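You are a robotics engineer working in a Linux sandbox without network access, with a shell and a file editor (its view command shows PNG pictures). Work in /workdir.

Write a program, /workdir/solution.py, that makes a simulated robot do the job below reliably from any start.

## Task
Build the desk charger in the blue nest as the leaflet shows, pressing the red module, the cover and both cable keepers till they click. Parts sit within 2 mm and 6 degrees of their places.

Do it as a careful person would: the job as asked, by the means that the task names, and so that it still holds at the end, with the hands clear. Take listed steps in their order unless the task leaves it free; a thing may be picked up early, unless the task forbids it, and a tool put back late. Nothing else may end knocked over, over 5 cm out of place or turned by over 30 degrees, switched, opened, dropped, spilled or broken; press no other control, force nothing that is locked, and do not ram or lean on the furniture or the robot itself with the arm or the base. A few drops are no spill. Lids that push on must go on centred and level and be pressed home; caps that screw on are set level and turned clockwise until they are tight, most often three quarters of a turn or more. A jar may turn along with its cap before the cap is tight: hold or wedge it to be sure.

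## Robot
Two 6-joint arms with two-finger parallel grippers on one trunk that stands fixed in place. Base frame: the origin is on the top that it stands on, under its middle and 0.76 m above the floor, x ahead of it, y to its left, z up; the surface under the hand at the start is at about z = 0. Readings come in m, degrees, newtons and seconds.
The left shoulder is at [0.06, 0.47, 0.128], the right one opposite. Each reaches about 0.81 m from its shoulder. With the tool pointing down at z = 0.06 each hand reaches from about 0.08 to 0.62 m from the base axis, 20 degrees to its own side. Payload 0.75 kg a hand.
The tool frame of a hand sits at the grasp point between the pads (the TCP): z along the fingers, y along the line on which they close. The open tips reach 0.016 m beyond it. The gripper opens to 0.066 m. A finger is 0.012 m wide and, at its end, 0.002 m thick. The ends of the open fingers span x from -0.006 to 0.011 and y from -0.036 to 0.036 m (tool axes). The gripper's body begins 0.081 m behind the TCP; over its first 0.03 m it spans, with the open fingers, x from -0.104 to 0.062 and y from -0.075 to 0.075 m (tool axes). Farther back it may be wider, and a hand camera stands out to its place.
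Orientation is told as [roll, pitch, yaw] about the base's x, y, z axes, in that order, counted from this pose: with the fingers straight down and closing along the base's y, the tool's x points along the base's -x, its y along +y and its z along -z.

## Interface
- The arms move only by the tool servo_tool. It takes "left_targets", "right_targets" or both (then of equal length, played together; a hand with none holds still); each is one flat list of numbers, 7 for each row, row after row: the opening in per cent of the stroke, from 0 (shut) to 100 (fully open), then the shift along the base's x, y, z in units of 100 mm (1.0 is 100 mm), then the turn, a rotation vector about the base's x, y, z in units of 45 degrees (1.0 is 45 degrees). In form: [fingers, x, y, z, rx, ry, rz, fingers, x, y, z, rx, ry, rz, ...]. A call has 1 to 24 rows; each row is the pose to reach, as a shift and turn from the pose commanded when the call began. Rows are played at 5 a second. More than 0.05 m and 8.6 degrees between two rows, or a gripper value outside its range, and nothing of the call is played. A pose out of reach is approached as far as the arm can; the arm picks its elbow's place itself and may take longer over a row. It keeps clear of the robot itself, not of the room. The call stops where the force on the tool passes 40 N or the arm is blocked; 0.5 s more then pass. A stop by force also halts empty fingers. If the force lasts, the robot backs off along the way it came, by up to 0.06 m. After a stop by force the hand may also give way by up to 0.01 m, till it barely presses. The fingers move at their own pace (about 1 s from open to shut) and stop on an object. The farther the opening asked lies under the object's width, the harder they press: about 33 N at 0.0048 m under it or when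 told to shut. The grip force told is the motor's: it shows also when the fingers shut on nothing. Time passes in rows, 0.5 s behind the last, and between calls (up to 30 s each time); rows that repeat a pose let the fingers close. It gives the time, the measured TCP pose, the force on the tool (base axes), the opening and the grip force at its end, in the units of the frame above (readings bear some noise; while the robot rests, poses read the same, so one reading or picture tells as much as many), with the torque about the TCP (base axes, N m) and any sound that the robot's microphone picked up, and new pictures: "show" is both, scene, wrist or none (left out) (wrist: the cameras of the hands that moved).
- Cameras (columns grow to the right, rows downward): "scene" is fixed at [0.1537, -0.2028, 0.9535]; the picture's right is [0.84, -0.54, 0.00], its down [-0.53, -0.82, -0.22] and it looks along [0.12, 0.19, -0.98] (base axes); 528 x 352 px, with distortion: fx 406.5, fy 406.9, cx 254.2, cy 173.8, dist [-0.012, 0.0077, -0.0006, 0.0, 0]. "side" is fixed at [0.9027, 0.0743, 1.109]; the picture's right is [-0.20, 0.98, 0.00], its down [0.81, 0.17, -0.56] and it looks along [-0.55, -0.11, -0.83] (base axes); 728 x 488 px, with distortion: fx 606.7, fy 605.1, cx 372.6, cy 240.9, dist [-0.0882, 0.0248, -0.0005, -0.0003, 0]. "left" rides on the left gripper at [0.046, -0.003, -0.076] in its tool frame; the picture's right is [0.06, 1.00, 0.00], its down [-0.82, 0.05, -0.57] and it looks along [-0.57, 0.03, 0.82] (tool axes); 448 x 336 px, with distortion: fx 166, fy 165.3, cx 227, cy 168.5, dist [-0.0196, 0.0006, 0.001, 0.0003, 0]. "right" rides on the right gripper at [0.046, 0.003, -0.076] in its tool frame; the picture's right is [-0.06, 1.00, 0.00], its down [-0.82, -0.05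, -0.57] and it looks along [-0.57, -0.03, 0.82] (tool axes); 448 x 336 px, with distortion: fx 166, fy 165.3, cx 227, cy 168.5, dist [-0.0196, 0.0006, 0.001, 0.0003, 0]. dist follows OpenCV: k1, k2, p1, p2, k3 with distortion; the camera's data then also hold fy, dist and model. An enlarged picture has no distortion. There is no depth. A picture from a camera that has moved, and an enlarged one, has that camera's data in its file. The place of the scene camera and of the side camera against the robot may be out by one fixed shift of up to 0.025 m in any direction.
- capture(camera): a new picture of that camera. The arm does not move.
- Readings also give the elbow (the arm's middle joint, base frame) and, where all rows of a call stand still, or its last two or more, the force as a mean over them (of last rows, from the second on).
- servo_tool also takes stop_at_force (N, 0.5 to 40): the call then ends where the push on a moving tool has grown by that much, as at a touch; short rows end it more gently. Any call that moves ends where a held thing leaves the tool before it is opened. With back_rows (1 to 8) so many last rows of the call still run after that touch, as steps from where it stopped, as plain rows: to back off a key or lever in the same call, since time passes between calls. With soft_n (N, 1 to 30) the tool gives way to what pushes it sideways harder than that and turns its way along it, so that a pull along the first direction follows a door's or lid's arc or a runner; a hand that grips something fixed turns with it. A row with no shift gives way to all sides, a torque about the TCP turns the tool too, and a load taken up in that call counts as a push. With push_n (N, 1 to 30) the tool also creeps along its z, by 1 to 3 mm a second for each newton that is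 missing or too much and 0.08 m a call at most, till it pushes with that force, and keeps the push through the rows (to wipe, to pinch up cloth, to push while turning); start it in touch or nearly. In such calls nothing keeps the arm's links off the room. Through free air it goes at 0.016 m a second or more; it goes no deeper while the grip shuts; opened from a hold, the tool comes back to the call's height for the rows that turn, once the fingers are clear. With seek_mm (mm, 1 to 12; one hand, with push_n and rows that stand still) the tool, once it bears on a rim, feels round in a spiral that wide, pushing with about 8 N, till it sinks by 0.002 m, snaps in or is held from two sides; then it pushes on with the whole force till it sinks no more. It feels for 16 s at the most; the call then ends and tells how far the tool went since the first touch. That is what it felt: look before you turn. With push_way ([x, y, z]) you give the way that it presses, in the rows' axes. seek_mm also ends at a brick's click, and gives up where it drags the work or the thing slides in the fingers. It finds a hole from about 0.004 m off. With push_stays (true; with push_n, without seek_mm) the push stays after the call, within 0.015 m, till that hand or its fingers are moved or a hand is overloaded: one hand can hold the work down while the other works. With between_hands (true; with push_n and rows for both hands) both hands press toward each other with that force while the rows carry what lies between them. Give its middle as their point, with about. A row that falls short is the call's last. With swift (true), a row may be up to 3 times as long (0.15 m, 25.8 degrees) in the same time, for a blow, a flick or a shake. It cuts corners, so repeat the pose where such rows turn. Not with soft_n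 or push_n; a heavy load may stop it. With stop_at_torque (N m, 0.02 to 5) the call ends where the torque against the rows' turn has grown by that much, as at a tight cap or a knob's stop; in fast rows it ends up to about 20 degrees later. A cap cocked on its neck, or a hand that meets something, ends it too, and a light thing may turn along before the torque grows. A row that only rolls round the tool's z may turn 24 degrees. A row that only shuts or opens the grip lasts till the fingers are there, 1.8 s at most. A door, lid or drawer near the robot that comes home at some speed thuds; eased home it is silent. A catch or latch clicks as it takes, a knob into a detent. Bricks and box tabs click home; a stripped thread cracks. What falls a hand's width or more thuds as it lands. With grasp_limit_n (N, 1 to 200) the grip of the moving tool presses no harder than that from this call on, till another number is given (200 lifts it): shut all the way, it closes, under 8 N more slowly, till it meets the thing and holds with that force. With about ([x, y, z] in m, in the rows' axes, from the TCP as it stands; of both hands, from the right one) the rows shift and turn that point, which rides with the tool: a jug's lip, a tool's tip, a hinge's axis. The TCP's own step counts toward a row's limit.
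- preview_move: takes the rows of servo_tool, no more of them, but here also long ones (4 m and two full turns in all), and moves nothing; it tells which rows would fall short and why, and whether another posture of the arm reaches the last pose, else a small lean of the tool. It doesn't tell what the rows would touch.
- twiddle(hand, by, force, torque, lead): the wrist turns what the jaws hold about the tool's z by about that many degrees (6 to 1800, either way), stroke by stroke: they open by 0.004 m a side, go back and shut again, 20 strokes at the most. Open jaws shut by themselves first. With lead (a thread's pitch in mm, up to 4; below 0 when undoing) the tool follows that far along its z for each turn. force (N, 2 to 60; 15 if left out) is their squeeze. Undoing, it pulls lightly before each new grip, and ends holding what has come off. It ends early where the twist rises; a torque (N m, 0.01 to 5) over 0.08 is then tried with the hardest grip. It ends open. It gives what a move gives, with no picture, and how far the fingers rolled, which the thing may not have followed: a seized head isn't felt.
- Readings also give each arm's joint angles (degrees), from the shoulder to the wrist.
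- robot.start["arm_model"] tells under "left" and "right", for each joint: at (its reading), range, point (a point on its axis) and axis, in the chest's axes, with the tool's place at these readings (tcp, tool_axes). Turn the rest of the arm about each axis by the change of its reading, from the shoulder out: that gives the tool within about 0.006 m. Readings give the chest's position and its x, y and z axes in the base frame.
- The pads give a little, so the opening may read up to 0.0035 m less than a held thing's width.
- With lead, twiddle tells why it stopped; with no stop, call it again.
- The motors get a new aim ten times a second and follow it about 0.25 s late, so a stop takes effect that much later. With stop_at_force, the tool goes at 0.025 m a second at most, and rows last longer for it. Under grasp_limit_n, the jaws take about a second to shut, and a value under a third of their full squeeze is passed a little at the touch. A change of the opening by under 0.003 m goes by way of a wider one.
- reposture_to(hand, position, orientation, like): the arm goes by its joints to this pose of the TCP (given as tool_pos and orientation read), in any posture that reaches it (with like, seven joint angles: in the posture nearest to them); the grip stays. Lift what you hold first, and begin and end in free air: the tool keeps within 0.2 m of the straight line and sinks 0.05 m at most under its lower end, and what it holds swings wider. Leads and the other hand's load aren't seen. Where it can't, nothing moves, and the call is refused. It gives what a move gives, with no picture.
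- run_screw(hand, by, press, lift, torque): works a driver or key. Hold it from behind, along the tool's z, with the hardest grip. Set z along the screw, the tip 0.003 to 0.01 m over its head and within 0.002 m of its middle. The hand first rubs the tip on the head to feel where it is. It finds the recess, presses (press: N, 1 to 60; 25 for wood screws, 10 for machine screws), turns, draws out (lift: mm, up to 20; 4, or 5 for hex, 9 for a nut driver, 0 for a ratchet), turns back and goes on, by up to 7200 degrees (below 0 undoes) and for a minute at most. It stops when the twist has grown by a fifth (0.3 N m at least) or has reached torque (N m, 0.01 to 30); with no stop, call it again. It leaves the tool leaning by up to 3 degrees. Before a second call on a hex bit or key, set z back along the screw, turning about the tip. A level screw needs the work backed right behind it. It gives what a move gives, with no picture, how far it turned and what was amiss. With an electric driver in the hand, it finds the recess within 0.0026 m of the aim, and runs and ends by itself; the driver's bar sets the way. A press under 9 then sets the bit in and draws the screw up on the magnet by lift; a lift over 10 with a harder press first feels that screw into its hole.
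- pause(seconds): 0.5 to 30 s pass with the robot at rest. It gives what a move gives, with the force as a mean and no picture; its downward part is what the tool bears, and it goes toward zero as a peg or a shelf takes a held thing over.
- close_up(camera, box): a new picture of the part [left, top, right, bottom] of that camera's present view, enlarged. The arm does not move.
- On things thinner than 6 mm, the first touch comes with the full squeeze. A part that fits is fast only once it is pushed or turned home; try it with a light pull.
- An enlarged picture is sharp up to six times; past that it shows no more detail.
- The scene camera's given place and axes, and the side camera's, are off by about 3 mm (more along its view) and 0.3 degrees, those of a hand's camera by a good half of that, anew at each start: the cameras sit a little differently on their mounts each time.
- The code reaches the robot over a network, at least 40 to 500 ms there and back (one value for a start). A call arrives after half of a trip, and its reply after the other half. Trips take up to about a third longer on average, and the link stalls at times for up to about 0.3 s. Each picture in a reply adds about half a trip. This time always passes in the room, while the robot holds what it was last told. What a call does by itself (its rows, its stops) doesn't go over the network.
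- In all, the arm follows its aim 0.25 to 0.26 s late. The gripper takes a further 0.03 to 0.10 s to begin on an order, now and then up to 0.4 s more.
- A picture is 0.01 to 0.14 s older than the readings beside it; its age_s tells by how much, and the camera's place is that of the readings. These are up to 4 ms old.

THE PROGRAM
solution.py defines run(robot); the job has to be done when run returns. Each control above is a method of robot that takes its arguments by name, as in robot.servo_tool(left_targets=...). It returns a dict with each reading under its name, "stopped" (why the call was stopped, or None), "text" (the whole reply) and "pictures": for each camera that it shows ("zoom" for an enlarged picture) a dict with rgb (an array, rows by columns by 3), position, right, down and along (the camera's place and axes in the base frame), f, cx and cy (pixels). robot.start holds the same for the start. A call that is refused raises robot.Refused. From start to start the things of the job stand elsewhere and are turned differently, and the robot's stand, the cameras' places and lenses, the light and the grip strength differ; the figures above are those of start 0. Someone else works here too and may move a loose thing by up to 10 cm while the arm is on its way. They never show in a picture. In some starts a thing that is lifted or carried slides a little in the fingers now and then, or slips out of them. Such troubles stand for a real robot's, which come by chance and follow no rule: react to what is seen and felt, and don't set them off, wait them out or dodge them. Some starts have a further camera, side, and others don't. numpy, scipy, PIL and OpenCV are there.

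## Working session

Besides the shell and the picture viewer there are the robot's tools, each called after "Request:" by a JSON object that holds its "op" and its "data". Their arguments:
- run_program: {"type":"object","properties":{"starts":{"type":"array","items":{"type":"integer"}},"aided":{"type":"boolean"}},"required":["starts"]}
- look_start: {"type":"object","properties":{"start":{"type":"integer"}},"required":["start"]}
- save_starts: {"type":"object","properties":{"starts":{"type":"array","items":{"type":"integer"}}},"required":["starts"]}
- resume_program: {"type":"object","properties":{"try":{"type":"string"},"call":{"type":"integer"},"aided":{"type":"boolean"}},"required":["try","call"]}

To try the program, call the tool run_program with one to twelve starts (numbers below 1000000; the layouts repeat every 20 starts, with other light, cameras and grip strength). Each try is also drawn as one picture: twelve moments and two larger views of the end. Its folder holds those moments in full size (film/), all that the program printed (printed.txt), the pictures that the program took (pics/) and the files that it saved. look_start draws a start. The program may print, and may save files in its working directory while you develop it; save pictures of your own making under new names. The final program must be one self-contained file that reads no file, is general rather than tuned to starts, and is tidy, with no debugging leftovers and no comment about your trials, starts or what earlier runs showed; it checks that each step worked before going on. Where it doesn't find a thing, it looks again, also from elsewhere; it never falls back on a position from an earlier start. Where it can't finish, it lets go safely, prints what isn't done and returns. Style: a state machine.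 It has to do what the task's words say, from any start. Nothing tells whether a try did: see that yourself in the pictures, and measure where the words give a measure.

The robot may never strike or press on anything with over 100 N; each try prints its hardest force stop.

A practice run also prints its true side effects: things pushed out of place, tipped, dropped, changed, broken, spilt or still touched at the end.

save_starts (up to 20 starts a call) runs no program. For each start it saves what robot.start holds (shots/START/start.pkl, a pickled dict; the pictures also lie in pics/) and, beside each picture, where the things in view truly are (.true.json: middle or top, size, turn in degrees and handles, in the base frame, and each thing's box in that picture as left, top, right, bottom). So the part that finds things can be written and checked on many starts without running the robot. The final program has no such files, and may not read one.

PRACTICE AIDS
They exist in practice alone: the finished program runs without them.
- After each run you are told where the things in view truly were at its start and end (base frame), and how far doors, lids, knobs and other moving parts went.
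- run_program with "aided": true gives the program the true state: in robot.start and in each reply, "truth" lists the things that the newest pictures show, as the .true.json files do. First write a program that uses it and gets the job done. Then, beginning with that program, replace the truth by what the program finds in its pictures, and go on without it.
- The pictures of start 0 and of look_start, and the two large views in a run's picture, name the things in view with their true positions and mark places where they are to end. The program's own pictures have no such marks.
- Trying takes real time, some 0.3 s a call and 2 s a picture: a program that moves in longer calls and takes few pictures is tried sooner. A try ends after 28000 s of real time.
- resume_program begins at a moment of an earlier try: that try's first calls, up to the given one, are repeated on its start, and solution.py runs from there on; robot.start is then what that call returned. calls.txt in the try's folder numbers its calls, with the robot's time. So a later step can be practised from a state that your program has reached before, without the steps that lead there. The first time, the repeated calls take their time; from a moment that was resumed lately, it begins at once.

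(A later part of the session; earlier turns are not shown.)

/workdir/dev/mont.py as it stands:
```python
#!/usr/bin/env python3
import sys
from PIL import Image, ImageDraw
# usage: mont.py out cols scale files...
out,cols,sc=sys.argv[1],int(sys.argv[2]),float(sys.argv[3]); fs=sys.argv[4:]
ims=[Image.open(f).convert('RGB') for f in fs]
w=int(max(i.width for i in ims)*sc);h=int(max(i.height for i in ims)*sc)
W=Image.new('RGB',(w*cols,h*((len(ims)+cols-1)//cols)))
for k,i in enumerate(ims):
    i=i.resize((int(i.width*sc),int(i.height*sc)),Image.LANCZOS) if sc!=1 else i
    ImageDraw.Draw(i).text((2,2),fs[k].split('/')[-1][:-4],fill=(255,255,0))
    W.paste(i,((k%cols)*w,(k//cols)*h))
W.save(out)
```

```bash
cd /workdir; cat src/d_fit.py src/e_find.py
```

```text
# ---------------------------------------------------------------- pictures and pose fitting

def camera_pose(picture):
    u, _, vt = np.linalg.svd(np.c_[picture['right'], picture['down'], picture['along']])
    return pose(u @ vt, np.array(picture['position']) * 1000)


class View:
    """An undistorted picture, the pose of its camera, and the things that may stand in the way."""

    def __init__(self, picture, camera, source=None):
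        self.picture, self.source = picture, source
        self.mount = inv(source.pose) @ camera if source else None
        self.rgb = cv2.GaussianBlur(picture['rgb'].astype(np.float32), (0, 0), 0.8)
        self.f, self.centre = picture['f'], np.array([picture['cx'], picture['cy']])
        self.shape = np.array(self.rgb.shape[1::-1])
        self.camera, self.blockers, self.colours = camera, [], {}
        self.dx = cv2.Scharr(self.rgb, cv2.CV_32F, 1, 0, scale=1 / 32)
        self.dy = cv2.Scharr(self.rgb, cv2.CV_32F, 0, 1, scale=1 / 32)

    def refresh(self):
        """Takes over what has been learnt since about where the camera is."""
        self.camera = self.source.pose @ self.mount

    def crop(self, point, field):
        """The part of the view that shows a field that wide round a point."""
        pixel, depth = self.project(point)
        half = field / 2 * self.f / depth
        (u0, v0), (u1, v1) = np.clip(pixel - half, 0, self.shape - 16).astype(int), np.clip(pixel + half, 16, self.shape).astype(int)
        part = View(dict(rgb=self.picture['rgb'][v0:v1, u0:u1], f=self.f, cx=self.centre[0] - u0, cy=self.centre[1] - v0), self.camera)
        part.blockers = self.blockers
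        return part

    def suits(self, colour):
        """For each pixel, whether it could have this colour: 0 to 1."""
        if colour not in self.colours:
            self.colours[colour] = likeness(self.rgb, colour, 2.0)
        return self.colours[colour]

    def project(self, points):
        local = apply(inv(self.camera), points)
        depth = np.maximum(local[..., 2:], 1.0)
        return local[..., :2] / depth * self.f + self.centre, depth[..., 0]

    def ray(self, pixels):
        pixels = np.asarray(pixels, float)
        return unit(np.insert((pixels - self.centre) / self.f, 2, 1.0, axis=-1) @ self.camera[:3, :3].T)

    def on_level(self, pixels, height):
        ray = self.ray(pixels)
        return self.camera[:3, 3] + ray * ((height - self.camera[2, 3]) / np.minimum(ray[..., 2:], -0.05))

    def inside(self, pixels, margin=3):
        return ((pixels > margin) & (pixels < self.shape - 1 - margin)).all(-1)

    def free(self, points):
        """Which points lie in the picture and behind none of the blockers."""
        free = self.inside(self.project(points)[0])
        for model, T in self.blockers:
            back = inv(T)
            free[free] = ~model.hides(apply(back, points[free]), apply(back, self.camera[:3, 3]))
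        return free

    def sample(self, image, pixels):
        flat = pixels.reshape(-1, pixels.shape[-2], 2).astype(np.float32)
        values = cv2.remap(image, flat, None, cv2.INTER_LINEAR, borderMode=cv2.BORDER_REPLICATE)
        return values.reshape(*pixels.shape[:-1], -1)


def unstacked(pixels, along, cell):
    """The length that each piece of edge counts for, where several may lie on one another in the picture."""
    lengths, cells = np.linalg.norm(along, axis=1), (pixels // cell).astype(np.int64)
    upright = np.abs(along[:, 0]) > np.abs(along[:, 1])
    group = np.unique((cells[:, 0] * 100000 + cells[:, 1]) * 2 + upright, return_inverse=True)[1]
    return lengths * np.minimum(1, 1.4 * cell / (np.bincount(group, lengths)[group] + 1e-9))


class Contour:
    """The edges of a model that show in one view."""

    def __init__(self, view, model, T, most=500):
        self.view, self.model = view, model
        index, points, rim, outward, colours = model.edges_seen(apply(inv(T), view.camera[:3, 3]))
        keep = np.flatnonzero(view.free(apply(T, points + 0.5 * outward)))
        self.share, self.thinning = len(keep) / max(len(points), 1), max(len(keep) / most, 1)
        keep = keep[np.linspace(0, len(keep) - 1, min(most, len(keep))).astype(int)]
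        self.index, self.points, self.rim, self.outward = index[keep], points[keep], rim[keep], outward[keep]
        self.colours = colours[keep]

    def lay(self, T):
        """Projects the edges; slope tells how far each one moves across itself for a step of the pose."""
        view, world = self.view, apply(T, self.points)
        self.pixels, depth = view.project(world)
        along = view.project(world + 0.1 * self.model.along[self.index] @ T[:3, :3].T)[0] - self.pixels
        self.scale = view.f / depth
        pieces = 10 * along * self.model.length[self.index, None]
        self.weight = unstacked(self.pixels, pieces, max(2.5, self.model.spacing * self.scale.mean())) / self.scale
        self.length = self.weight.sum() * self.thinning
        self.weight /= max(self.weight.mean(), 1e-9)
        self.across = unit(along) @ [[0, 1], [-1, 0]]
        out = view.project(world + 0.1 * self.outward @ T[:3, :3].T)[0] - self.pixels
        self.across *= np.where((out * self.across).sum(1) < 0, -1, 1)[:, None]
        local = np.c_[self.across, -(self.across * (self.pixels - view.centre)).sum(1) / view.f] * self.scale[:, None]
        push = local @ view.camera[:3, :3].T
        self.slope = np.c_[push, np.radians(np.cross(world - T[:3, 3], push))]

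    def search(self, reach):
        """Finds the picture's edges on short lines across the model's."""
        steps = np.arange(-reach, reach + 1.0)
        lines = self.pixels[:, None] + self.across[:, None] * steps[:, None]
        dx, dy = self.view.sample(self.view.dx, lines), self.view.sample(self.view.dy, lines)
        a, b = self.across[:, None, :1].astype(np.float32), self.across[:, None, 1:].astype(np.float32)
        across, along = ((dx * a + dy * b) ** 2).sum(2), ((dy * a - dx * b) ** 2).sum(2)
        size = np.sqrt(across)
        low, mid, high = size[:, :-2], size[:, 1:-1], size[:, 2:]
        peak = (mid > low) & (mid >= high)
        self.offset = steps[1:-1] + peak * 0.5 * (high - low) / np.maximum(2 * mid - low - high, 1e-6)
        sharp = (across / (across + along + 1e-6))[:, 1:-1] ** 6
        self.strength = peak * sharp * mid ** 2 / (mid ** 2 + 3.5 ** 2) * (0.15 + 0.85 * self.coloured(lines))
        self.pull = self.strength * np.sqrt(np.minimum(mid, 40) / 10 + 0.2)

    def coloured(self, lines):
        """Whether an edge at each step of the lines would have the model's colours beside it."""
        suit = np.zeros(lines.shape[:2], np.float32)
        for k in np.unique(self.colours):
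            mine = (self.colours == k).any(1)
            suit[mine] = np.maximum(suit[mine], self.view.sample(self.view.suits(self.model.colours[k]), lines[mine])[..., 0])
        nearby = cv2.dilate(np.pad(suit, ((0, 0), (1, 1)), mode='edge'), np.ones((1, 3)))
        inner, outer = nearby[:, :-4], nearby[:, 4:]
        return np.where(self.rim[:, None], inner, np.minimum(inner, outer))

    def residual(self, moved, width):
        miss = self.offset - moved[:, None]
        vote = self.pull * np.exp(-0.5 * (miss / width) ** 2)
        total = vote.sum(1)
        return (vote * miss).sum(1) / (total + 1e-9), self.weight * total / (total + 0.25)

    def support(self, width=1.2):
        return (self.strength * np.exp(-0.5 * (self.offset / width) ** 2)).max(1)


def fit(model, T, views, widths=(5, 3, 1.6, 1.0), prior=None, most=500):
    """Moves a pose till the model's edges lie on the pictures'.

    widths: how far off, in pixels, an edge may be in each round.
    prior: a pose and the 6x6 information that holds the result near it.
    Returns the pose, the share of edges found, and the information in the pictures.
    """
    info, contours = np.zeros((6, 6)), []
    for width in widths:
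        contours = [c for c in (Contour(view, model, T, most) for view in views) if len(c.index) > 5]
        if not contours:
            return T, 0.0, info
        for c in contours:
            c.lay(T)
            c.search(int(3 * width) + 2)
        step = np.zeros(6)
        for _ in range(5):
            info, force = np.zeros((6, 6)), np.zeros(6)
            for c in contours:
                miss, weight = c.residual(c.slope @ step, width)
                weight = weight * min(1.0, 60 / len(miss)) / (0.5 * width) ** 2
                info += (c.slope.T * weight) @ c.slope
                force += c.slope.T @ (weight * miss)
            stiffness = info + 0.02 * np.eye(6)
            if prior is not None:
                stiffness, force = stiffness + prior[1], force + prior[1] @ (gap(prior[0], T) - step)
            step += np.linalg.solve(stiffness, force)
        T = nudged(T, step)
    for c in contours:
        c.lay(T)
        c.search(4)
    found = sum(c.support() @ c.weight for c in contours) / sum(c.weight.sum() for c in contours)
    return T, float(found), info


def anneal(model, T, view, doubt, seed):
    """Tries many poses that the covariance allows, ever closer round the best, and returns the best."""
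    contour, dice = Contour(view, model, T, 220), np.random.default_rng(seed)
    if len(contour.index) <= 5:
        return T
    contour.lay(T)
    root = np.linalg.cholesky(doubt)
    slope = (contour.slope @ root).astype(np.float32)
    blur = np.linalg.norm(slope, axis=1).max()
    reach = int(min(3 * blur, 80)) + 4
    contour.search(reach)
    starts = np.arange(len(slope)) * (2 * reach - 1) + reach - 0.5
    draws = 1.2 * dice.standard_normal((2000, 6), np.float32)
    for scatter in (0.5, 0.35, 0.24, 0.16, 0.1, 0.06, 0.04):
        width = max(0.3 * scatter * blur, 1.0)
        table = cv2.GaussianBlur(contour.strength.astype(np.float32), (0, 1), width) * 2.5 * width
        table = (np.minimum(table, 1) - 0.5 * cv2.blur(np.minimum(table, 1), (int(8 * width), 1))).ravel()
        moved = np.clip(draws @ slope.T, 1 - reach, reach - 1)
        score = table[(moved + starts).astype(np.int32)] @ contour.weight / len(slope) - 0.002 * (draws ** 2).sum(1)
        best = draws[np.argsort(-score)[:int(10 + 120 * scatter)]]
        draws = np.vstack([best, best[dice.integers(len(best), size=900)] + scatter * dice.standard_normal((900, 6), np.float32)])
    return nudged(T, root @ best[0])


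class Matcher:
    """Slides a model's edges over a shrunken picture."""

    BINS = 12

    def __init__(self, view, zoom, slack=1.0):
        self.view, self.zoom = view, min(zoom, 1.0)
        small = cv2.resize(view.rgb, None, fx=self.zoom, fy=self.zoom, interpolation=cv2.INTER_AREA)
        small = cv2.GaussianBlur(small, (0, 0), 0.6)
        dx, dy = cv2.Scharr(small, cv2.CV_32F, 1, 0, scale=1 / 32), cv2.Scharr(small, cv2.CV_32F, 0, 1, scale=1 / 32)
        xx, xy, yy = (dx * dx).sum(2), (dx * dy).sum(2), (dy * dy).sum(2)
        size = np.sqrt(xx + yy)
        size *= size > 0.6 * cv2.dilate(size, np.ones((3, 3)))
        strength, heading = size ** 2 / (size ** 2 + 6.0 ** 2), np.arctan2(2 * xy, xx - yy)
        self.pad = max(small.shape[:2]) // 2
        self.maps = []
        for k in range(self.BINS):
            match = strength * (0.5 + 0.5 * np.cos(heading - 2 * np.pi * k / self.BINS)) ** 8
            match = cv2.GaussianBlur(cv2.dilate(match, np.ones((3, 3))), (0, 0), 0.8 * slack)
            match -= 0.6 * cv2.blur(match, (15, 15))
            self.maps.append(cv2.copyMakeBorder(match, *[self.pad] * 4, cv2.BORDER_CONSTANT, value=0.1))

    def scores(self, model, T, first, count):
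        """The table of scores for the shifts, in shrunken pixels, from the first on."""
        view = self.view
        index, points, *_ = model.edges_seen(apply(inv(T), view.camera[:3, 3]))
        world = apply(T, points)
        pixels, depth = view.project(world)
        along = view.project(world + model.along[index] @ T[:3, :3].T * model.length[index, None])[0] - pixels
        run = np.cumsum(unstacked(pixels, along, 2.5 / self.zoom))
        pick = np.searchsorted(run, (np.arange(80) + 0.5) / 80 * run[-1])
        bins = np.round((np.arctan2(along[pick, 1], along[pick, 0]) / np.pi + 0.5) * self.BINS).astype(int) % self.BINS
        spots = np.round((pixels[pick] + 0.5) * self.zoom - 0.5).astype(int) + self.pad + first
        total = np.zeros(count[::-1], np.float32)
        for k, (u, v) in zip(bins, np.clip(spots, 0, np.subtract(self.maps[0].shape[::-1], count))):
            total += self.maps[k][v:v + count[1], u:u + count[0]]
        return total / len(pick) * np.sqrt(run[-1] * depth.mean() / view.f / (5 * model.size))

    def best(self, model, T, reach):
        """The best score within reach pixels, and the pose moved there on its level."""
        reach = min(int(reach * self.zoom), self.pad)
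        table = self.scores(model, T, -reach, (2 * reach + 1,) * 2)
        v, u = np.unravel_index(table.argmax(), table.shape)
        middle = apply(T, model.middle)
        moved = self.view.on_level(self.view.project(middle)[0] + np.subtract((u, v), reach) / self.zoom, middle[2])
        return float(table[v, u]), shift(*(moved - middle)) @ T


# ---------------------------------------------------------------- recognising things

# For each colour: its hue and how far that may be off, and its ranges of saturation and value.
# In a model, a second word after the colour marks a detail that counts on its own.
SHADES = {
    'black': (0, 180, 0.0, 0.3, 0.0, 0.36), 'grey': (0, 180, 0.0, 0.2, 0.14, 0.68), 'metal': (0, 180, 0.0, 0.24, 0.12, 1.0),
    'steel': (0, 180, 0.0, 0.24, 0.33, 1.0), 'white': (0, 180, 0.0, 0.24, 0.4, 1.0),
    'blue': (219, 12, 0.3, 1.0, 0.15, 1.0), 'navy': (223, 12, 0.28, 1.0, 0.15, 0.85), 'red': (0, 10, 0.35, 1.0, 0.15, 1.0),
    'orange': (24, 8, 0.5, 1.0, 0.2, 1.0), 'gold': (42, 14, 0.25, 1.0, 0.3, 1.0), 'yellow': (53, 10, 0.38, 1.0, 0.2, 1.0),
    'green': (134, 18, 0.2, 1.0, 0.1, 0.9), 'mint': (124, 16, 0.27, 0.6, 0.3, 1.0),
    'gleam': (45, 40, 0.03, 0.3, 0.7, 1.0),
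}
# How some colours look where they mirror the lamps, and how much that counts.
SHEENS = {'black': ('grey', 0.7), 'gold': ('gleam', 1.0)}


def likeness(rgb, colour, lenience=1.0):
    """How well each pixel, in an array of rows, suits the colour: 0 to 1."""
    colour = colour.split()[0]
    hue, off, s0, s1, v0, v1 = SHADES[colour]
    h, s, v = np.moveaxis(cv2.cvtColor(rgb / np.float32(255), cv2.COLOR_RGB2HSV), -1, 0)
    miss = np.maximum.reduce([(np.abs((h - hue + 180) % 360 - 180) - off) / 10, (s0 - s) / 0.1,
                              (s - s1) / 0.1 * np.minimum(v / 0.25 / lenience, 1) ** 2, (v0 - v) / 0.1, (v - v1) / 0.1])
    sheen, credit = SHEENS.get(colour, (None, 0))
    return np.clip(1 - miss / lenience, credit and credit * likeness(rgb, sheen, lenience), 1)


def colour_match(view, model, T):
    """The share of the visible surface that has the right colour, and a bonus for each colour seen."""
    eye = apply(inv(T), view.camera[:3, 3])
    index = model.faces_seen(eye)
    index = index[view.free(apply(T, model.skin[index]))]
    if len(index) < 5:
        return 0.0, 0.0
    rgb = view.sample(view.rgb, view.project(apply(T, model.skin[index]))[0][None])
    weight = (model.skin_normal[index] * unit(eye - model.skin[index])).sum(1)
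    total, bonus = 0.0, 0.0
    for k, colour in enumerate(model.colours):
        mine = model.skin_colour[index] == k
        if mine.any():
            match = likeness(rgb[:, mine], colour)[0] @ weight[mine]
            total += match
            bonus += (match / weight[mine].sum() - 0.5) * min(1.0, weight[mine].sum() / 4)
    return total / weight.sum(), bonus


class Sighting:
    """A pose of a thing, and how well one picture bears it out."""

    def __init__(self, view, model, T):
        self.T, self.support, self.colour, self.score = T, 0.0, 0.0, -9.0
        contour = Contour(view, model, T, 700)
        self.share = contour.share
        if len(contour.index) > 5:
            contour.lay(T)
            contour.search(4)
            found, lengths = contour.support(), contour.weight * contour.length / contour.weight.sum()
            self.support = found @ lengths / contour.length
            self.colour, bonus = colour_match(view, model, T)
            for k, colour in enumerate(model.colours):
                detail = lengths * (contour.colours == k).any(1) * (' ' in colour)
                bonus += 2.5 * (found - 0.4) @ detail / max(detail.sum(), 14)
            self.score = (self.support - 0.3) * np.sqrt(contour.length / (5 * model.size)) + 0.5 * (self.colour - 1) + 0.1 * bonus


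def lying_ways(kind, step, rests=None):
    """The distinct rotations in which the thing may rest on a level surface."""
    ways = []
    for up in kind.rests if rests is None else rests:
        period = 360 / len(kind.twins) if abs(up[2]) > 0.5 else 360
        ways += [rot(Z * yaw) @ aligning(up, Z) for yaw in np.arange(0, period, step)]
    return ways


def twin_near(kind, T, near):
    """Of the poses in which the thing looks the same as in T, the one nearest to another."""
    return min((T @ twin for twin in kind.twins), key=lambda U: angle(U @ inv(near)))


def distinct(kind, poses, most):
    kept = []
    for T in poses:
        middle = apply(T, kind.model.middle)
        if all(np.linalg.norm(middle - apply(U, kind.model.middle)) > 0.25 * kind.model.size
               or angle(twin_near(kind, T, U) @ inv(U)) > 17 for U in kept):
            kept.append(T)
        if len(kept) == most:
            break
    return kept


def recognise(view, kind, place, reach, room=None, firmness=(0,) * 6):
    """The likeliest poses of a thing whose middle is within reach of a place, best first.

    room: what the thing may lie or lean on; without it, it is flat on the table.
    firmness: for each axis, how much the fit keeps to the resting pose that it starts from.
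    """
    model, floors = kind.model, room.floors(place, reach + 0.3 * kind.model.size) if room else [0]
    scale = view.f / view.project(np.array([place[0], place[1], max(floors)]))[1]
    matcher = Matcher(view, 80 / (scale * model.size))
    widths = [w for w in (14, 9, 6, 4, 2.5, 1.6) if w < 0.04 * scale * model.size] + [1.0]

    def matched(poses, span, most):
        ranked = sorted((matcher.best(model, T, span * scale) for T in poses), key=lambda found: -found[0])
        return distinct(kind, (T for _, T in ranked if not room or room.bears(model, T)), most)

    def fitted(poses):
        hold, doubt = np.diag(np.add([0.02, 0.02, 0.05, 0.02, 0.02, 0.01], firmness)), np.diag(np.square([1, 1, 1.3, 1.2, 1.2, 3]))
        for rank, T in enumerate(poses):
            fits = [fit(model, T, [view], widths, (T, hold), 300)]
            if rank < 4 and not any(firmness):
                fits.append(fit(model, anneal(model, T, view, doubt, rank), [view], widths[-3:], (T, hold), 300))
            yield Sighting(view, model, max(fits, key=lambda found: found[1])[0])

    level = [kind.resting(R, place, floor) for R in lying_ways(kind, 10) for floor in floors]
    found = list(fitted(matched(level, reach, 8)))
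    if len(floors) > 1 and max([0] + [s.support for s in found]) < 0.68:
        ranked = sorted((matcher.best(model, T, reach * scale) for T in level[::len(floors)]), key=lambda found: -found[0])
        leaning = [kind.resting(rot(rot(Z * way) @ X * lean) @ T[:3, :3], apply(T, model.middle), min(floors))
                   for T in distinct(kind, [T for _, T in ranked], 4) for way in range(0, 360, 45) for lean in (17, 34)]
        found += fitted(matched(leaning, 0.25 * model.size, 5))
    found.sort(key=lambda s: -s.score)
    kept = distinct(kind, [s.T for s in found], 5)
    return [s for s in found if any(s.T is T for T in kept)]


def weighed(views, kind, poses):
    """Rival accounts of how a thing lies, best first; each is a sighting in each view, near one of the poses."""
    model = kind.model

    def sighted(view, T, mm):
        middle, doubt = apply(T, model.middle), np.diag([mm ** 2] * 3 + [3.0 ** 2] * 3)
        for ray in (unit(middle - other.camera[:3, 3]) for other in (view, views[-1])):
            doubt[:3, :3] += 2 * mm ** 2 * np.outer(ray, ray)
        doubt = lever(T[:3, 3] - middle) @ doubt @ lever(T[:3, 3] - middle).T
        starts = [T] + [anneal(model, T, view, doubt, seed) for seed in range(2)]
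        fits = [fit(model, start, [view], (2.5, 1.6, 1.0), (T, np.linalg.inv(doubt)), 300) for start in starts]
        return Sighting(view, model, max(fits, key=lambda found: found[1])[0])

    def merit(rival):
        return sum(seen.score for seen in rival)

    rivals = [[sighted(view, T, 1.8) for view in views] for T in distinct(kind, poses, 5)]
    for best in sorted(rivals, key=merit)[-1:]:
        rivals += [[sighted(view, seen.T @ flip, 0.7) for view, seen in zip(views, best)] for flip in kind.flips]
    rivals.sort(key=merit, reverse=True)
    kept = distinct(kind, [rival[-1].T for rival in rivals], 3)
    return [(merit(rival), rival) for rival in rivals if any(rival[-1].T is T for T in kept)]


def silhouette(view, points, margin):
    """The pixels within the margin, in mm, of the hull of some points."""
    mask = cv2.fillConvexPoly(np.zeros(view.shape[::-1], np.uint8), cv2.convexHull(view.project(points)[0].astype(np.int32)), 1)
    size = np.ones((2 * round(abs(margin) * view.f / view.camera[2, 3]) + 1,) * 2)
    return (cv2.dilate if margin > 0 else cv2.erode)(mask, size) > 0


def foreign(view, tray):
    """The pixels of a top view that show neither the bare mat nor the bare tray."""
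    red, green, blue = np.moveaxis(view.rgb, -1, 0)
    mat = (green > 1.04 * red + 1) & (green > 0.97 * blue) & (green > 1.03 * (red + blue) / 2 + 1)
    edges = np.sqrt((view.dx ** 2 + view.dy ** 2).sum(2)) > 5 + 0.04 * green
    hull = apply(tray.pose, TRAY.model.hull)
    top, whole = silhouette(view, hull[hull[:, 2] > TRAY_TOP / 2], -2), silhouette(view, hull, 2)
    found = np.where(whole, edges & top, edges | ~mat).astype(np.uint8)
    return cv2.morphologyEx(found, cv2.MORPH_CLOSE, cv2.getStructuringElement(cv2.MORPH_ELLIPSE, (11, 11))) > 0


def likely_places(view, kind, most, strange=None):
    """The places in a top view where the thing's edges and colours match best.

    strange: the pixels that nothing explains so far; a small thing has to be an island of them.
    """
    model, scale = kind.model, view.f / view.camera[2, 3]
    matcher = Matcher(view, 6.6 / np.sqrt(model.size) / scale)
    shape = np.round(view.shape * matcher.zoom).astype(int)
    width = 0.13 * model.size * scale * matcher.zoom

    def blurred(image, widths=1):
        return cv2.GaussianBlur(cv2.resize(image.astype(np.float32), tuple(shape), interpolation=cv2.INTER_AREA), (0, 0), widths * width)

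    shares = np.bincount(model.skin_colour, minlength=len(model.colours)) / len(model.skin)
    weight = sum(np.minimum(blurred(likeness(view.rgb, colour, 1.5), 1 if share > 0.9 else 1.6), 0.6 * share)
                 for colour, share in zip(model.colours, shares)) ** 2 / 0.36
    if strange is not None:
        weight *= np.minimum(blurred(strange) / 0.6, 1) * np.clip(1.3 - 1.8 * blurred(strange, 5), 0, 1)
    edges, cell = np.zeros_like(weight), int(0.21 * view.f * matcher.zoom)
    for u, v in itertools.product(range(0, shape[0], cell), range(0, shape[1], cell)):
        area = edges[v:v + cell, u:u + cell]
        if weight[v:v + cell, u:u + cell].max() > 0.25 * weight.max():
            place = view.on_level((np.array([u, v]) + cell / 2) / matcher.zoom, 10)
            for R in lying_ways(kind, 100 / np.sqrt(model.size)):
                T = kind.resting(R, place, 0 if kind in (NEST, TRAY) else TRAY_TOP / 2)
                middle = view.project(apply(T, model.middle))[0]
                first = np.array([u, v]) - np.round((middle + 0.5) * matcher.zoom - 0.5).astype(int)
                np.maximum(area, matcher.scores(model, T, first, area.shape[::-1]), out=area)
    merit, places = edges * weight, []
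    while len(places) < most and merit.max() > 0.03:
        pixel = np.unravel_index(merit.argmax(), merit.shape)[::-1]
        places.append(view.on_level((np.array(pixel) + 0.5) / matcher.zoom - 0.5, 0.5 * (TRAY_TOP + model.middle[2])))
        cv2.circle(merit, tuple(map(int, pixel)), int(4 * width), 0, -1)
    return places
```

```bash
cd /workdir; cat dev/harness.py dev/rep.py dev/lg.sh dev/mk.py dev/ed.py
```

```text
# ================= development harness (not part of the final program)
import pickle, os, sys, time, io, json, traceback
from PIL import Image
np.set_printoptions(precision=2, suppress=True, linewidth=200)

LOGF = open('log.txt', 'w', buffering=1)
def log(*a): print(*a, file=LOGF)
_print = print
def print(*a, **k):
    _print(*a, **k)
    if 'file' not in k: _print('>>', *a, file=LOGF)
KINDS = {k: v for k, v in globals().items() if isinstance(v, Kind)}; KINDS.update(FP=FINGERS[1], FM=FINGERS[-1])
KNAME = {id(v): k for k, v in KINDS.items()}
def nm(t): return KNAME.get(id(t.kind), 'cam')
class Counted:
    def __init__(s, r): s.r, s.n, s.start, s.Refused, s.truth, s.pics, s.clock = r, 0, r.start, r.Refused, {}, 0, 0; s.see(r.start)
    def see(s, rep):
        s.clock = rep.get('clock', s.clock); s.last = rep
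        names = {t['name'] for t in rep.get('truth', [])}
        for n in names: s.truth[n] = [t for t in rep['truth'] if t['name'] == n]
    def __getattr__(s, k):
        f = getattr(s.r, k)
        def g(**kw):
            rep = f(**kw); s.n += 1; s.see(rep)
            if rep.get('stopped'): log('   STOPPED', s.n, rep['stopped'])
            snd = {k: v for k, v in rep.items() if 'sound' in k or 'hear' in k}
            if snd: log('   SOUND', s.n, snd)
            return rep
        return g
def overlay(view, thing, T, ok):
    if not hasattr(view, 'im'): return
    c = Contour(view, thing.kind.model, T, 1500)
    if len(c.index) > 5:
        c.lay(T); c.search(4)
        for p, v in zip(c.pixels, c.support()):
            x, y = int(round(p[0])), int(round(p[1]))
            if 0 <= x < view.im.shape[1] and 0 <= y < view.im.shape[0]: view.im[y, x] = ((0, 255, 255) if v > 0.35 else (255, 0, 255)) if ok else (255, 0, 0)
    Image.fromarray(view.im).save(view.name + 'o.png')
def wrap(cls, name):
    def deco(f):
        old = getattr(cls, name)
        def new(*a, **k): return f(old, *a, **k)
        new.__name__ = name
        setattr(cls, name, new)
    return deco
os.makedirs('v', exist_ok=True)
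@wrap(Camera, 'close_up')
def _(old, cam, *a):
    p = old(cam, *a); ROBOT.pic = p; return p
@wrap(Bench, 'picture')
def _(old, b, point, field):
    v = old(b, point, field); v.name = 'v/%04d' % ROBOT.n; v.im = np.clip(ROBOT.pic['rgb'], 0, 255).astype(np.uint8); Image.fromarray(v.im).save(v.name + '.png')
    with open(v.name + '.pkl', 'wb') as f:
        pickle.dump(dict(f=v.f, centre=v.centre, camera=v.camera, tool=b.arm.pose, width=b.arm.width, side=b.arm.side, q=b.arm.joints,
                         things=[(nm(t), t.pose, bool(t.holder), t in b.fitted.values()) for t in [b.tray, b.nest] + b.parts], truth=ROBOT.last.get('truth')), f)
    return v
SEEN = []
@wrap(Belief, 'sight')
def _(old, *a, **k):
    r = old(*a, **k); SEEN.append(r); return r
@wrap(Belief, 'surprise')
def _(old, *a):
    r = old(*a); Belief.last = r; return r
@wrap(Bench, 'track')
def _(old, b, view, thing, *a, **k):
    SEEN.clear(); Belief.last = -1
    before = thing.pose
    ok = old(b, view, thing, *a, **k)
    T = max(SEEN, key=lambda r: r[1])[0]
    log('   track', getattr(view, 'name', 'v/top')[2:], nm(thing), 'OK' if ok else 'NO', 'sup', np.array([r[1] for r in SEEN]), 'inn', gap(T, before), 'z %.1f' % Belief.last)
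    overlay(view, thing, T, ok)
    return ok
@wrap(Bench, 'adopt')
def _(old, b, thing, views, seen):
    old(b, thing, views, seen); T = thing.pose; overlay(views[-1], thing, seen[-1].T, True)
    log('   adopt', views[-1].name[2:], nm(thing), thing.middle, 'yaw %.1f tilt %.1f' % (yaw_of(T), tilt_of(T)), 'sup', np.array([s.support for s in seen]), 'z', np.array([apply(s.T, thing.kind.model.middle)[2] for s in seen]))
@wrap(Arm, 'follow')
def _(old, arm, way, free=True, **k):
    q0 = arm.joints; r = old(arm, way, free, **k)
    log('     mv', ROBOT.n, arm.side[0], 'free' if free else 'cont', 'to', arm.pose[:3, 3], 'miss', gap(arm.pose, arm.true_pose(np.array(way[-1])))[:3], 'F', arm.force, 'w %.1f' % arm.width)
    if not r: MOVES.write(json.dumps([arm.side, list(q0), list(way[-1]), list(arm.joints), list(arm.inverse(arm.command)), list(arm.friction), len(way), free, list(arm.force), list(ROBOT.last[arm.side + '_ft_torque'])]) + '\n')
    return r
MOVES = open('moves.txt', 'w', buffering=1)
@wrap(Job, 'misfit')
def _(old, job, *a):
    r = old(job, *a); log('   misfit', r); return r
@wrap(Job, 'choose')
def _(old, job):
    r = old(job); p = job.plan
    if r.__name__ != 'pick': return r
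    log('   plan %.2f' % p.cost, p.arm.side, 'w', p.width, 'final' if p.final else 'stage', 'lean %.0f/%.0f' % (180 - tilt_of(job.part.pose @ p.grip), 180 - tilt_of(p.goal @ p.grip)), 'tip', apply(p.grip, TIP), 'goal', p.goal[:3, 3])
    return r
@wrap(Camera, 'panorama')
def _(old, cam, *a):
    v = old(cam, *a); ROBOT.pano = 'v/%04d' % ROBOT.n; Image.fromarray(np.clip(v.picture['rgb'], 0, 255).astype(np.uint8)).save(ROBOT.pano + 'p.jpg', quality=92); return v
@wrap(Bench, 'enter')
def _(old, b, part, T, cam):
    old(b, part, T, cam); log('   enter', nm(part), part.middle.round(0), 'yaw %.0f tilt %.0f' % (yaw_of(T), tilt_of(T)))
@wrap(Bench, 'lose')
def _(old, b, part):
    old(b, part); log('   lose', nm(part), part.middle.round(0))
@wrap(Bench, 'find_nest')
def _(old, b, *a):
    T = b.nest.pose; old(b, *a); log('   nest', b.nest.middle, 'moved', gap(b.nest.pose, T))
@wrap(Arm, 'bear_down')
def _(old, arm, p, f):
    r = old(arm, p, f); log('   bear', f, arm.pose[:3, 3], 'F', arm.force); return r
def run(robot):
    global ROBOT
    ROBOT = Counted(robot)
    t0 = time.time()
    def spy(name):
        old = getattr(Job, name)
        def new(job):
            log('STATE', ROBOT.n, job.step.name, name, 't=%.0f real=%.0f' % (ROBOT.clock, time.time() - t0))
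            if len(job.bench.fitted) >= CONFIG.get('until', 99) or time.time() - t0 > CONFIG.get('limit', 3000): return None
            return old(job)
        new.__name__ = name
        setattr(Job, name, new)
    for name in STATES: spy(name)
    for k in sorted(map(int, str(CONFIG.get('skip', '')).replace('_', ' ').split()), reverse=True): del STEPS[k]
    job = Job(ROBOT)
    try: job.run()
    except Exception: print(traceback.format_exc()[-900:])
    print('END done', len(job.bench.fitted), 'calls', ROBOT.n, 't=%.0f real=%.0f cpu=%.0f' % (ROBOT.clock, time.time() - t0, time.process_time()))
STATES = 'survey find choose pick carry put_down align insert press check accept recover review finish give_up search inspect'.split()
# offline replay helpers
import sys,re
sys.path.insert(0,'/workdir/dev')
from lab import *
exec(src())
np.set_printoptions(precision=2,suppress=True,linewidth=170)
KINDS={k:v for k,v in list(globals().items()) if isinstance(v,Kind)}
TRUE={'HOUSING':'lower housing','BOARD':'main board','GUIDE':'light guide','COOLER':'cooling block','MODULE':'control module','INLET':'mains inlet','ORANGE_PORT':'orange port block','BLUE_PORT':'blue port block','COVER':'top cover','KEEPER':'cable keeper','NEST':'assembly nest'}
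def load(run,n):
    f='/workdir/runs/%s/v/%04d'%(run,n); d=pickle.load(open(f+'.pkl','rb'))
    v=View(dict(rgb=np.array(Image.open(f+'.png').convert('RGB')).astype(np.float32),f=d['f'],cx=d['centre'][0],cy=d['centre'][1]),d['camera']); v.d=d; v.name=run[4:]+':%d'%n
    return v
def block(v,skip,fingers=True):
    d=v.d
    v.blockers=[(FINGERS[s].model,d['tool']@shift(0,s*d['width']/2,0)) for s in SIDES]*fingers
    v.blockers+=[(KINDS[n].model,T) for k,(n,T,*_) in enumerate(d['things']) if k!=skip and np.linalg.norm(T[:3,3]-d['things'][skip][1][:3,3])<(KINDS[n].model.size/2+70)]
def room_of(d,skip):
    th=[Thing(KINDS[n],T) for k,(n,T,h,_) in enumerate(d['things']) if k!=skip and not h]
    return Room(th[0],th[1:],np.zeros(Room.SHAPE,np.float32))
def truth_of(v,name,near):
    c=[t for t in v.d['truth'] or [] if t['name']==TRUE[name]]
    return min(c,key=lambda t:np.linalg.norm(np.array(t['centre'])*1000-near)) if c else None
def drawn(v,model,T,text=''):
    im=np.clip(v.picture['rgb'],0,255).astype(np.uint8).copy(); c=Contour(v,model,T,1500)
    if len(c.index)>5:
        c.lay(T); c.search(4)
        for p,s in zip(c.pixels,c.support()):
            x,y=int(round(p[0])),int(round(p[1]))
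            if 0<=x<im.shape[1] and 0<=y<im.shape[0]: im[y,x]=(0,255,255) if s>0.35 else (255,0,255)
    cv2.putText(im,v.name+' '+text,(3,12),0,0.42,(255,255,0)); return im
def locates(pat):
    for d in sorted(glob.glob('/workdir/runs/'+pat)):
        run=os.path.basename(d); first=None
        if not os.path.exists(d+'/log.txt'): continue
        for line in open(d+'/log.txt'):
            w=line.split()
            if line.startswith('STATE'): first=int(w[1]) if 'find' in w else None
            elif w[:1]==['track'] and first is not None and w[1].isdigit(): first=int(w[1])
            elif w[:1]==['adopt'] and first is not None:
                ns=[n for n in range(first+1,int(w[1])+1) if os.path.exists(d+'/v/%04d.pkl'%n)]
                mid=np.array([float(x) for x in re.search(r'\[(.*?)\]',line).group(1).split()])
                yield run,w[2],ns,mid
#!/bin/bash
# lg.sh run from_call lines
awk -v n=$2 '/^STATE/ && $2>=n {c=1} c' /workdir/runs/$1/log.txt | grep -v "^left\|^right\|^chest" | sed -E 's/ +/ /g; s/\[ /[/g; s/ \]/]/g' | cut -c1-${4:-130} | head -${3:-40}
# usage: mk.py [final] | key=value ...
import sys,glob,json
code=''.join(open(f).read() for f in sorted(glob.glob('/workdir/src/*.py')))
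if sys.argv[1:]!=['final']:
    cfg={}
    for a in sys.argv[1:]:
        k,v=a.split('='); cfg[k]=int(v) if v.lstrip('-').isdigit() else v
    if 'resume' in cfg: cfg['resume']=glob.glob('/workdir/runs/'+cfg['resume'])[0]; print(cfg['resume'])
    code+='\nCONFIG = %r\n'%cfg+open('/workdir/dev/harness.py').read()
    if 'extra' in cfg: code+=open('/workdir/dev/'+cfg['extra']).read()
compile(code,'solution.py','exec'); open('/workdir/solution.py','w').write(code)
def edit(p,*pairs):
    s=open(p).read()
    for a,b in pairs:
        assert s.count(a)==1,(p,a,s.count(a)); s=s.replace(a,b)
    open(p,'w').write(s)
def between(p,a,b,new):
    s=open(p).read(); i=s.index(a); j=s.index(b,i) if b else len(s); open(p,'w').write(s[:i]+new+s[j:])
```

```bash
cd /workdir; grep -n "^>>\|STATE.*top cover" runs/023_start105/log.txt | cut -c1-110 | head -60
```

```text
581:STATE 393 top cover inspect t=784 real=1259
611:>> cooling block: it may have come loose
672:STATE 433 top cover inspect t=858 real=1392
693:STATE 435 top cover find t=860 real=1397
698:STATE 442 top cover search t=877 real=1419
703:STATE 456 top cover find t=884 real=1445
710:STATE 466 top cover choose t=916 real=1487
712:STATE 466 top cover pick t=916 real=1487
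718:>> top cover: the fingers did not close on it as planned
719:STATE 474 top cover recover t=936 real=1510
721:STATE 475 top cover review t=938 real=1514
727:STATE 491 top cover inspect t=955 real=1544
753:STATE 495 top cover find t=964 real=1552
760:STATE 504 top cover choose t=984 real=1573
762:STATE 504 top cover pick t=984 real=1573
769:>> top cover: the fingers did not close on it as planned
770:STATE 512 top cover recover t=1002 real=1586
772:STATE 513 top cover review t=1004 real=1588
778:STATE 529 top cover inspect t=1019 real=1604
806:STATE 533 top cover find t=1028 real=1612
813:STATE 543 top cover choose t=1052 real=1636
815:STATE 543 top cover pick t=1052 real=1637
823:>> top cover: the fingers did not close on it as planned
824:STATE 552 top cover recover t=1073 real=1650
826:STATE 553 top cover review t=1075 real=1652
832:STATE 569 top cover inspect t=1091 real=1668
860:STATE 573 top cover find t=1100 real=1678
867:STATE 582 top cover choose t=1123 real=1703
870:STATE 584 top cover pick t=1133 real=1710
876:>> top cover: the fingers did not close on it as planned
877:STATE 592 top cover recover t=1155 real=1732
879:STATE 593 top cover review t=1158 real=1736
885:STATE 609 top cover inspect t=1174 real=1756
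912:STATE 613 top cover find t=1183 real=1764
919:STATE 623 top cover choose t=1206 real=1788
921:STATE 623 top cover pick t=1206 real=1788
929:>> top cover: the fingers did not close on it as planned
930:STATE 632 top cover recover t=1226 real=1804
932:STATE 633 top cover review t=1228 real=1806
938:STATE 649 top cover inspect t=1243 real=1822
966:STATE 653 top cover find t=1252 real=1830
973:STATE 662 top cover choose t=1273 real=1853
976:STATE 664 top cover pick t=1282 real=1860
979:>> top cover: it is no longer where it was seen
980:STATE 667 top cover recover t=1288 real=1865
982:STATE 668 top cover review t=1291 real=1867
988:STATE 684 top cover inspect t=1306 real=1883
1022:STATE 691 top cover find t=1324 real=1900
1029:STATE 700 top cover choose t=1346 real=1924
1032:STATE 702 top cover pick t=1355 real=1931
1041:>> top cover: the fingers did not close on it as planned
1042:STATE 713 top cover recover t=1376 real=1950
1044:STATE 714 top cover review t=1379 real=1952
1050:STATE 730 top cover inspect t=1394 real=1968
1086:>> blue port block: it may have come loose
1144:STATE 770 top cover inspect t=1472 real=2058
1165:STATE 772 top cover find t=1475 real=2062
1172:STATE 781 top cover choose t=1496 real=2085
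1174:STATE 781 top cover pick t=1496 real=2085
1180:>> top cover: the fingers did not close on it as planned
```

```bash
cd /workdir; sed -n '693,720p;753,770p;806,823p' runs/023_start105/log.txt | sed -E 's/ +/ /g; s/\[ /[/g' | cut -c1-170; python dev/mont.py /tmp/m.png 4 0.7 $(ls runs/023_start105/v/04[56]*o.png | head -4) $(ls runs/023_start105/v/050*o.png | head -4)
```

```text
STATE 435 top cover find t=860 real=1397
 mv 436 r free to [413.37 -359.48 105.61] miss [2.03 -0.81 -0.49] F [1. -0.1 0.6] w 65.8
 mv 438 r free to [453.27 -335.75 103.23] miss [-1.6 -1.37 0.4 ] F [-2.4 0. -0.3] w 65.8
 mv 441 r free to [449.8 -385.9 106.81] miss [-0.56 -0.19 0.09] F [6. 1.1 0.8] w 65.8
 lose COVER [455. -360. 10.]
STATE 442 top cover search t=877 real=1419
 mv 444 r free to [-111.04 -371.6 198.57] miss [-0.49 -0.3 -1.1 ] F [1.2 1.5 0.1] w 65.8
 track top TRAY OK sup [0.74] inn [0.75 0.14 2.77 -0.36 0.02 -0.1 ] z 1.9
 nest [185.38 -107.9 10.44] moved [0.11 0. 0.02 0.01 -0.07 -0. ]
 enter COVER [450. -13. 24.] yaw 87 tilt 18
STATE 456 top cover find t=884 real=1445
 mv 458 r free to [434.56 -37.81 122.16] miss [-0.73 -3.87 1.93] F [-8.9 -11.2 -3.7] w 65.8
 mv 460 r free to [419.5 -11.66 103.09] miss [-1.82 -0.78 0.73] F [-2.2 -3.3 -0.8] w 65.8
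 mv 463 r free to [462.4 -38.16 103.77] miss [0.43 -1.3 0.1 ] F [-4.5 -5.1 -2.4] w 65.8
 mv 465 r free to [423.28 -62.87 83.88] miss [1.29 0.14 -3.58] F [2.3 1.7 -0.4] w 65.8
 adopt 0466 COVER [451.4 -16.77 8.94] yaw 89.7 tilt 0.5 sup [0.62 0.61 0.57] z [7.92 7.13 7.95]
 misfit [-185.34 212.36 -33.4 0.41 0.92 -158.02]
STATE 466 top cover choose t=916 real=1487
 plan 1.66 right w 58 final lean 15/15 tip [-1.16 0. 14.35] goal [184.78 -107.97 34.32]
STATE 466 top cover pick t=916 real=1487
 mv 468 r free to [449.42 -24.01 61.81] miss [-1.6 0.73 0.76] F [-7.5 -6.7 -2.1] w 65.8
 track 0469 COVER OK sup [0.49 0.65] inn [2.85 5.72 0.49 0.36 0. -0. ] z 8.3
 mv 470 r free to [453.32 -18.98 40.97] miss [-0.4 0.56 -4.08] F [12.2 12.5 0. ] w 65.8
 mv 471 r free to [453.83 -19.07 44.56] miss [0.11 0.47 -0.49] F [11.3 11.8 0.2] w 65.8
 mv 472 r free to [452.88 -19.4 29.68] miss [-0.96 0.14 0.63] F [-7.8 -7.7 -2.3] w 65.8
>> top cover: the fingers did not close on it as planned
STATE 474 top cover recover t=936 real=1510
 mv 475 r cont to [453.79 -19.34 61.66] miss [0.3 0.16 1.28] F [8.1 8.9 1.3] w 66.0
STATE 495 top cover find t=964 real=1552
 mv 496 r free to [454.7 -48.68 103.79] miss [1.22 -3.73 0.59] F [-2.7 -4.6 0.2] w 66.0
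 mv 499 r free to [436.78 -33.38 120.68] miss [-0.99 0.9 0.03] F [-3.7 -4. -2. ] w 66.0
 mv 501 r free to [419.6 -8.37 101.91] miss [-0.88 1.2 -0.54] F [7.9 13.2 3.4] w 66.0
 mv 503 r free to [426.89 -49.8 93.69] miss [-0.25 1.17 -1.99] F [4.2 4.3 0.5] w 66.0
 adopt 0504 COVER [451.83 -14.31 8.89] yaw -90.2 tilt 0.9 sup [0.59 0.64 0.64 0.58] z [7.72 7.52 7.03 6.95]
 misfit [-187.91 211.65 -35.24 0.82 -0.44 21.98]
STATE 504 top cover choose t=984 real=1573
 plan 1.71 right w 58 final lean 15/15 tip [1.16 -0. 14.35] goal [184.78 -108.28 34.33]
STATE 504 top cover pick t=984 real=1573
 mv 505 r free to [451.76 -17.32 65.42] miss [0.71 -0.68 2.97] F [4. 3.1 0.8] w 66.0
 track 0506 COVER OK sup [0.56 0.56] inn [2.29 -0.28 -0.46 -0.35 0.02 0.03] z 3.8
 mv 507 r free to [451.11 -18.49 45.04] miss [-1.42 -2.08 -1.4 ] F [-8.5 -9.8 -2.6] w 66.0
 mv 508 r free to [454.52 -16.28 48.6 ] miss [1.99 0.13 2.16] F [0.3 -2.1 -0.5] w 66.0
 mv 509 r free to [453.01 -16.58 46.81] miss [0.49 -0.18 0.38] F [-5.7 -5.6 -1.1] w 66.0
 mv 510 r free to [452.3 -16.79 31.02] miss [-0.5 -0.39 0.58] F [6.3 5.7 2.6] w 66.0
>> top cover: the fingers did not close on it as planned
STATE 512 top cover recover t=1002 real=1586
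STATE 533 top cover find t=1028 real=1612
 mv 534 r free to [415.68 -22.77 102.8 ] miss [-0.77 -1.83 1.31] F [-5.4 -10.7 -2.2] w 66.1
 mv 537 r free to [453.59 -37.2 104.82] miss [0.28 0.64 -1.08] F [7.6 9.1 2.1] w 66.1
 mv 539 r free to [451.67 -40.96 106.15] miss [-0.94 -0.07 -2.28] F [2.2 3.7 0.1] w 66.1
 mv 542 r free to [410.98 -59.16 86.09] miss [0.34 -2.3 -2.3 ] F [-0.1 -1. -0.9] w 66.1
 adopt 0543 COVER [446.08 -26.01 9.05] yaw 91.3 tilt 2.4 sup [0.56 0.64 0.5 ] z [12.24 8.86 11.9 ]
 misfit [-174.65 210.73 -33.71 -1.65 -2.76 -156.48]
STATE 543 top cover choose t=1052 real=1636
 plan 3.55 right w 58 final lean 17/15 tip [1.73 -0. 15.12] goal [185.02 -108.06 34.37]
STATE 543 top cover pick t=1052 real=1637
 mv 544 r free to [446.66 -32.58 61.11] miss [-1.24 -0.82 -0.59] F [-8. -8.2 -2.5] w 66.1
 track 0545 COVER OK sup [0.09 0.49] inn [8.8 4.01 1.3 0.65 -0.46 -1.64] z 13.9
 mv 546 r free to [454.74 -27.78 43.61] miss [-0.35 0.7 -2.15] F [11.6 11.4 0.3] w 66.1
 mv 547 r free to [453.47 -29.11 27.94] miss [-1.15 -0.63 -1.83] F [1.1 0.7 -2.1] w 66.0
 mv 548 r free to [453.47 -29.21 28.04] miss [-1.15 -0.73 -1.73] F [-6. -5.9 -2.1] w 66.1
 mv 549 r free to [454.08 -28.91 28.93] miss [-0.54 -0.43 -0.84] F [2. 3. -1.5] w 66.1
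 mv 550 r free to [455.29 -27.19 32. ] miss [0.67 1.28 2.23] F [7.5 7.9 0.7] w 66.1
>> top cover: the fingers did not close on it as planned
```

View /tmp/m.png

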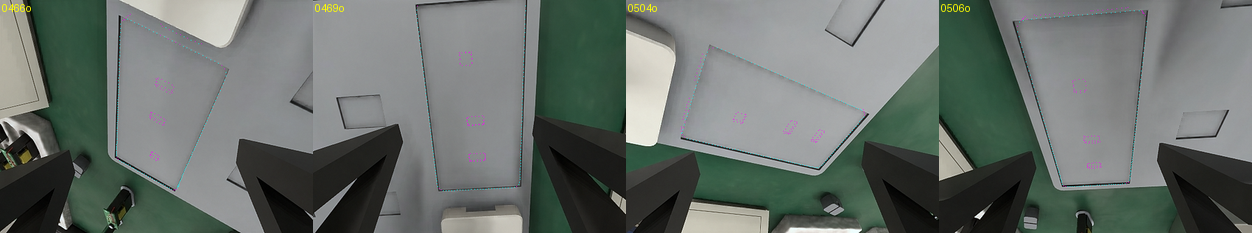

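```bash
cd /workdir; ls runs/023_start105/v/*p.jpg | head -3; grep -n "enter\|lose" runs/023_start105/log.txt | head -30; python dev/mont.py /tmp/m.png 2 0.5 $(ls runs/023_start105/v/*p.jpg | sed -n '1p;4p')
```

```text
runs/023_start105/v/0018p.jpg
runs/023_start105/v/0456p.jpg
runs/023_start105/v/0489p.jpg
16:   enter HOUSING [445. -20.  22.] yaw -16 tilt 3
17:   enter BOARD [ 452. -251.   24.] yaw -91 tilt 2
18:   enter COVER [ 436. -356.    9.] yaw 163 tilt 8
19:   enter COOLER [ 382. -157.   17.] yaw 160 tilt 89
20:   enter KEEPER [ 263. -377.    8.] yaw 106 tilt 2
21:   enter GUIDE [218.  42.  16.] yaw 0 tilt 2
22:   enter MODULE [268. -80.   2.] yaw -163 tilt 92
23:   enter BLUE_PORT [ 259. -268.   10.] yaw 135 tilt 93
24:   enter ORANGE_PORT [ 519. -162.   11.] yaw 147 tilt 176
25:   enter INLET [412.  86.  10.] yaw 29 tilt 1
26:   enter KEEPER [532. 102.   8.] yaw 162 tilt 2
697:   lose COVER [ 455. -360.   10.]
702:   enter COVER [450. -13.  24.] yaw 87 tilt 18
718:>> top cover: the fingers did not close on it as planned
769:>> top cover: the fingers did not close on it as planned
823:>> top cover: the fingers did not close on it as planned
876:>> top cover: the fingers did not close on it as planned
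929:>> top cover: the fingers did not close on it as planned
1041:>> top cover: the fingers did not close on it as planned
1180:>> top cover: the fingers did not close on it as planned
1220:   lose COVER [454. -14.  10.]
1225:   enter COVER [ 486. -396.    8.] yaw -105 tilt 9
1229:   lose COVER [ 491. -391.    0.]
1234:   enter COVER [ 452. -138.   22.] yaw -90 tilt 1
1757:   lose COOLER [ 187. -106.   33.]
1762:   enter COOLER [367. 398.  15.] yaw 54 tilt 91
1766:   lose COOLER [367. 398.  15.]
1771:   enter COOLER [293.  90.  15.] yaw 179 tilt 89
1775:   lose COOLER [293.  90.  15.]
1777:   enter COOLER [ 186. -108.   29.] yaw 0 tilt 0
```

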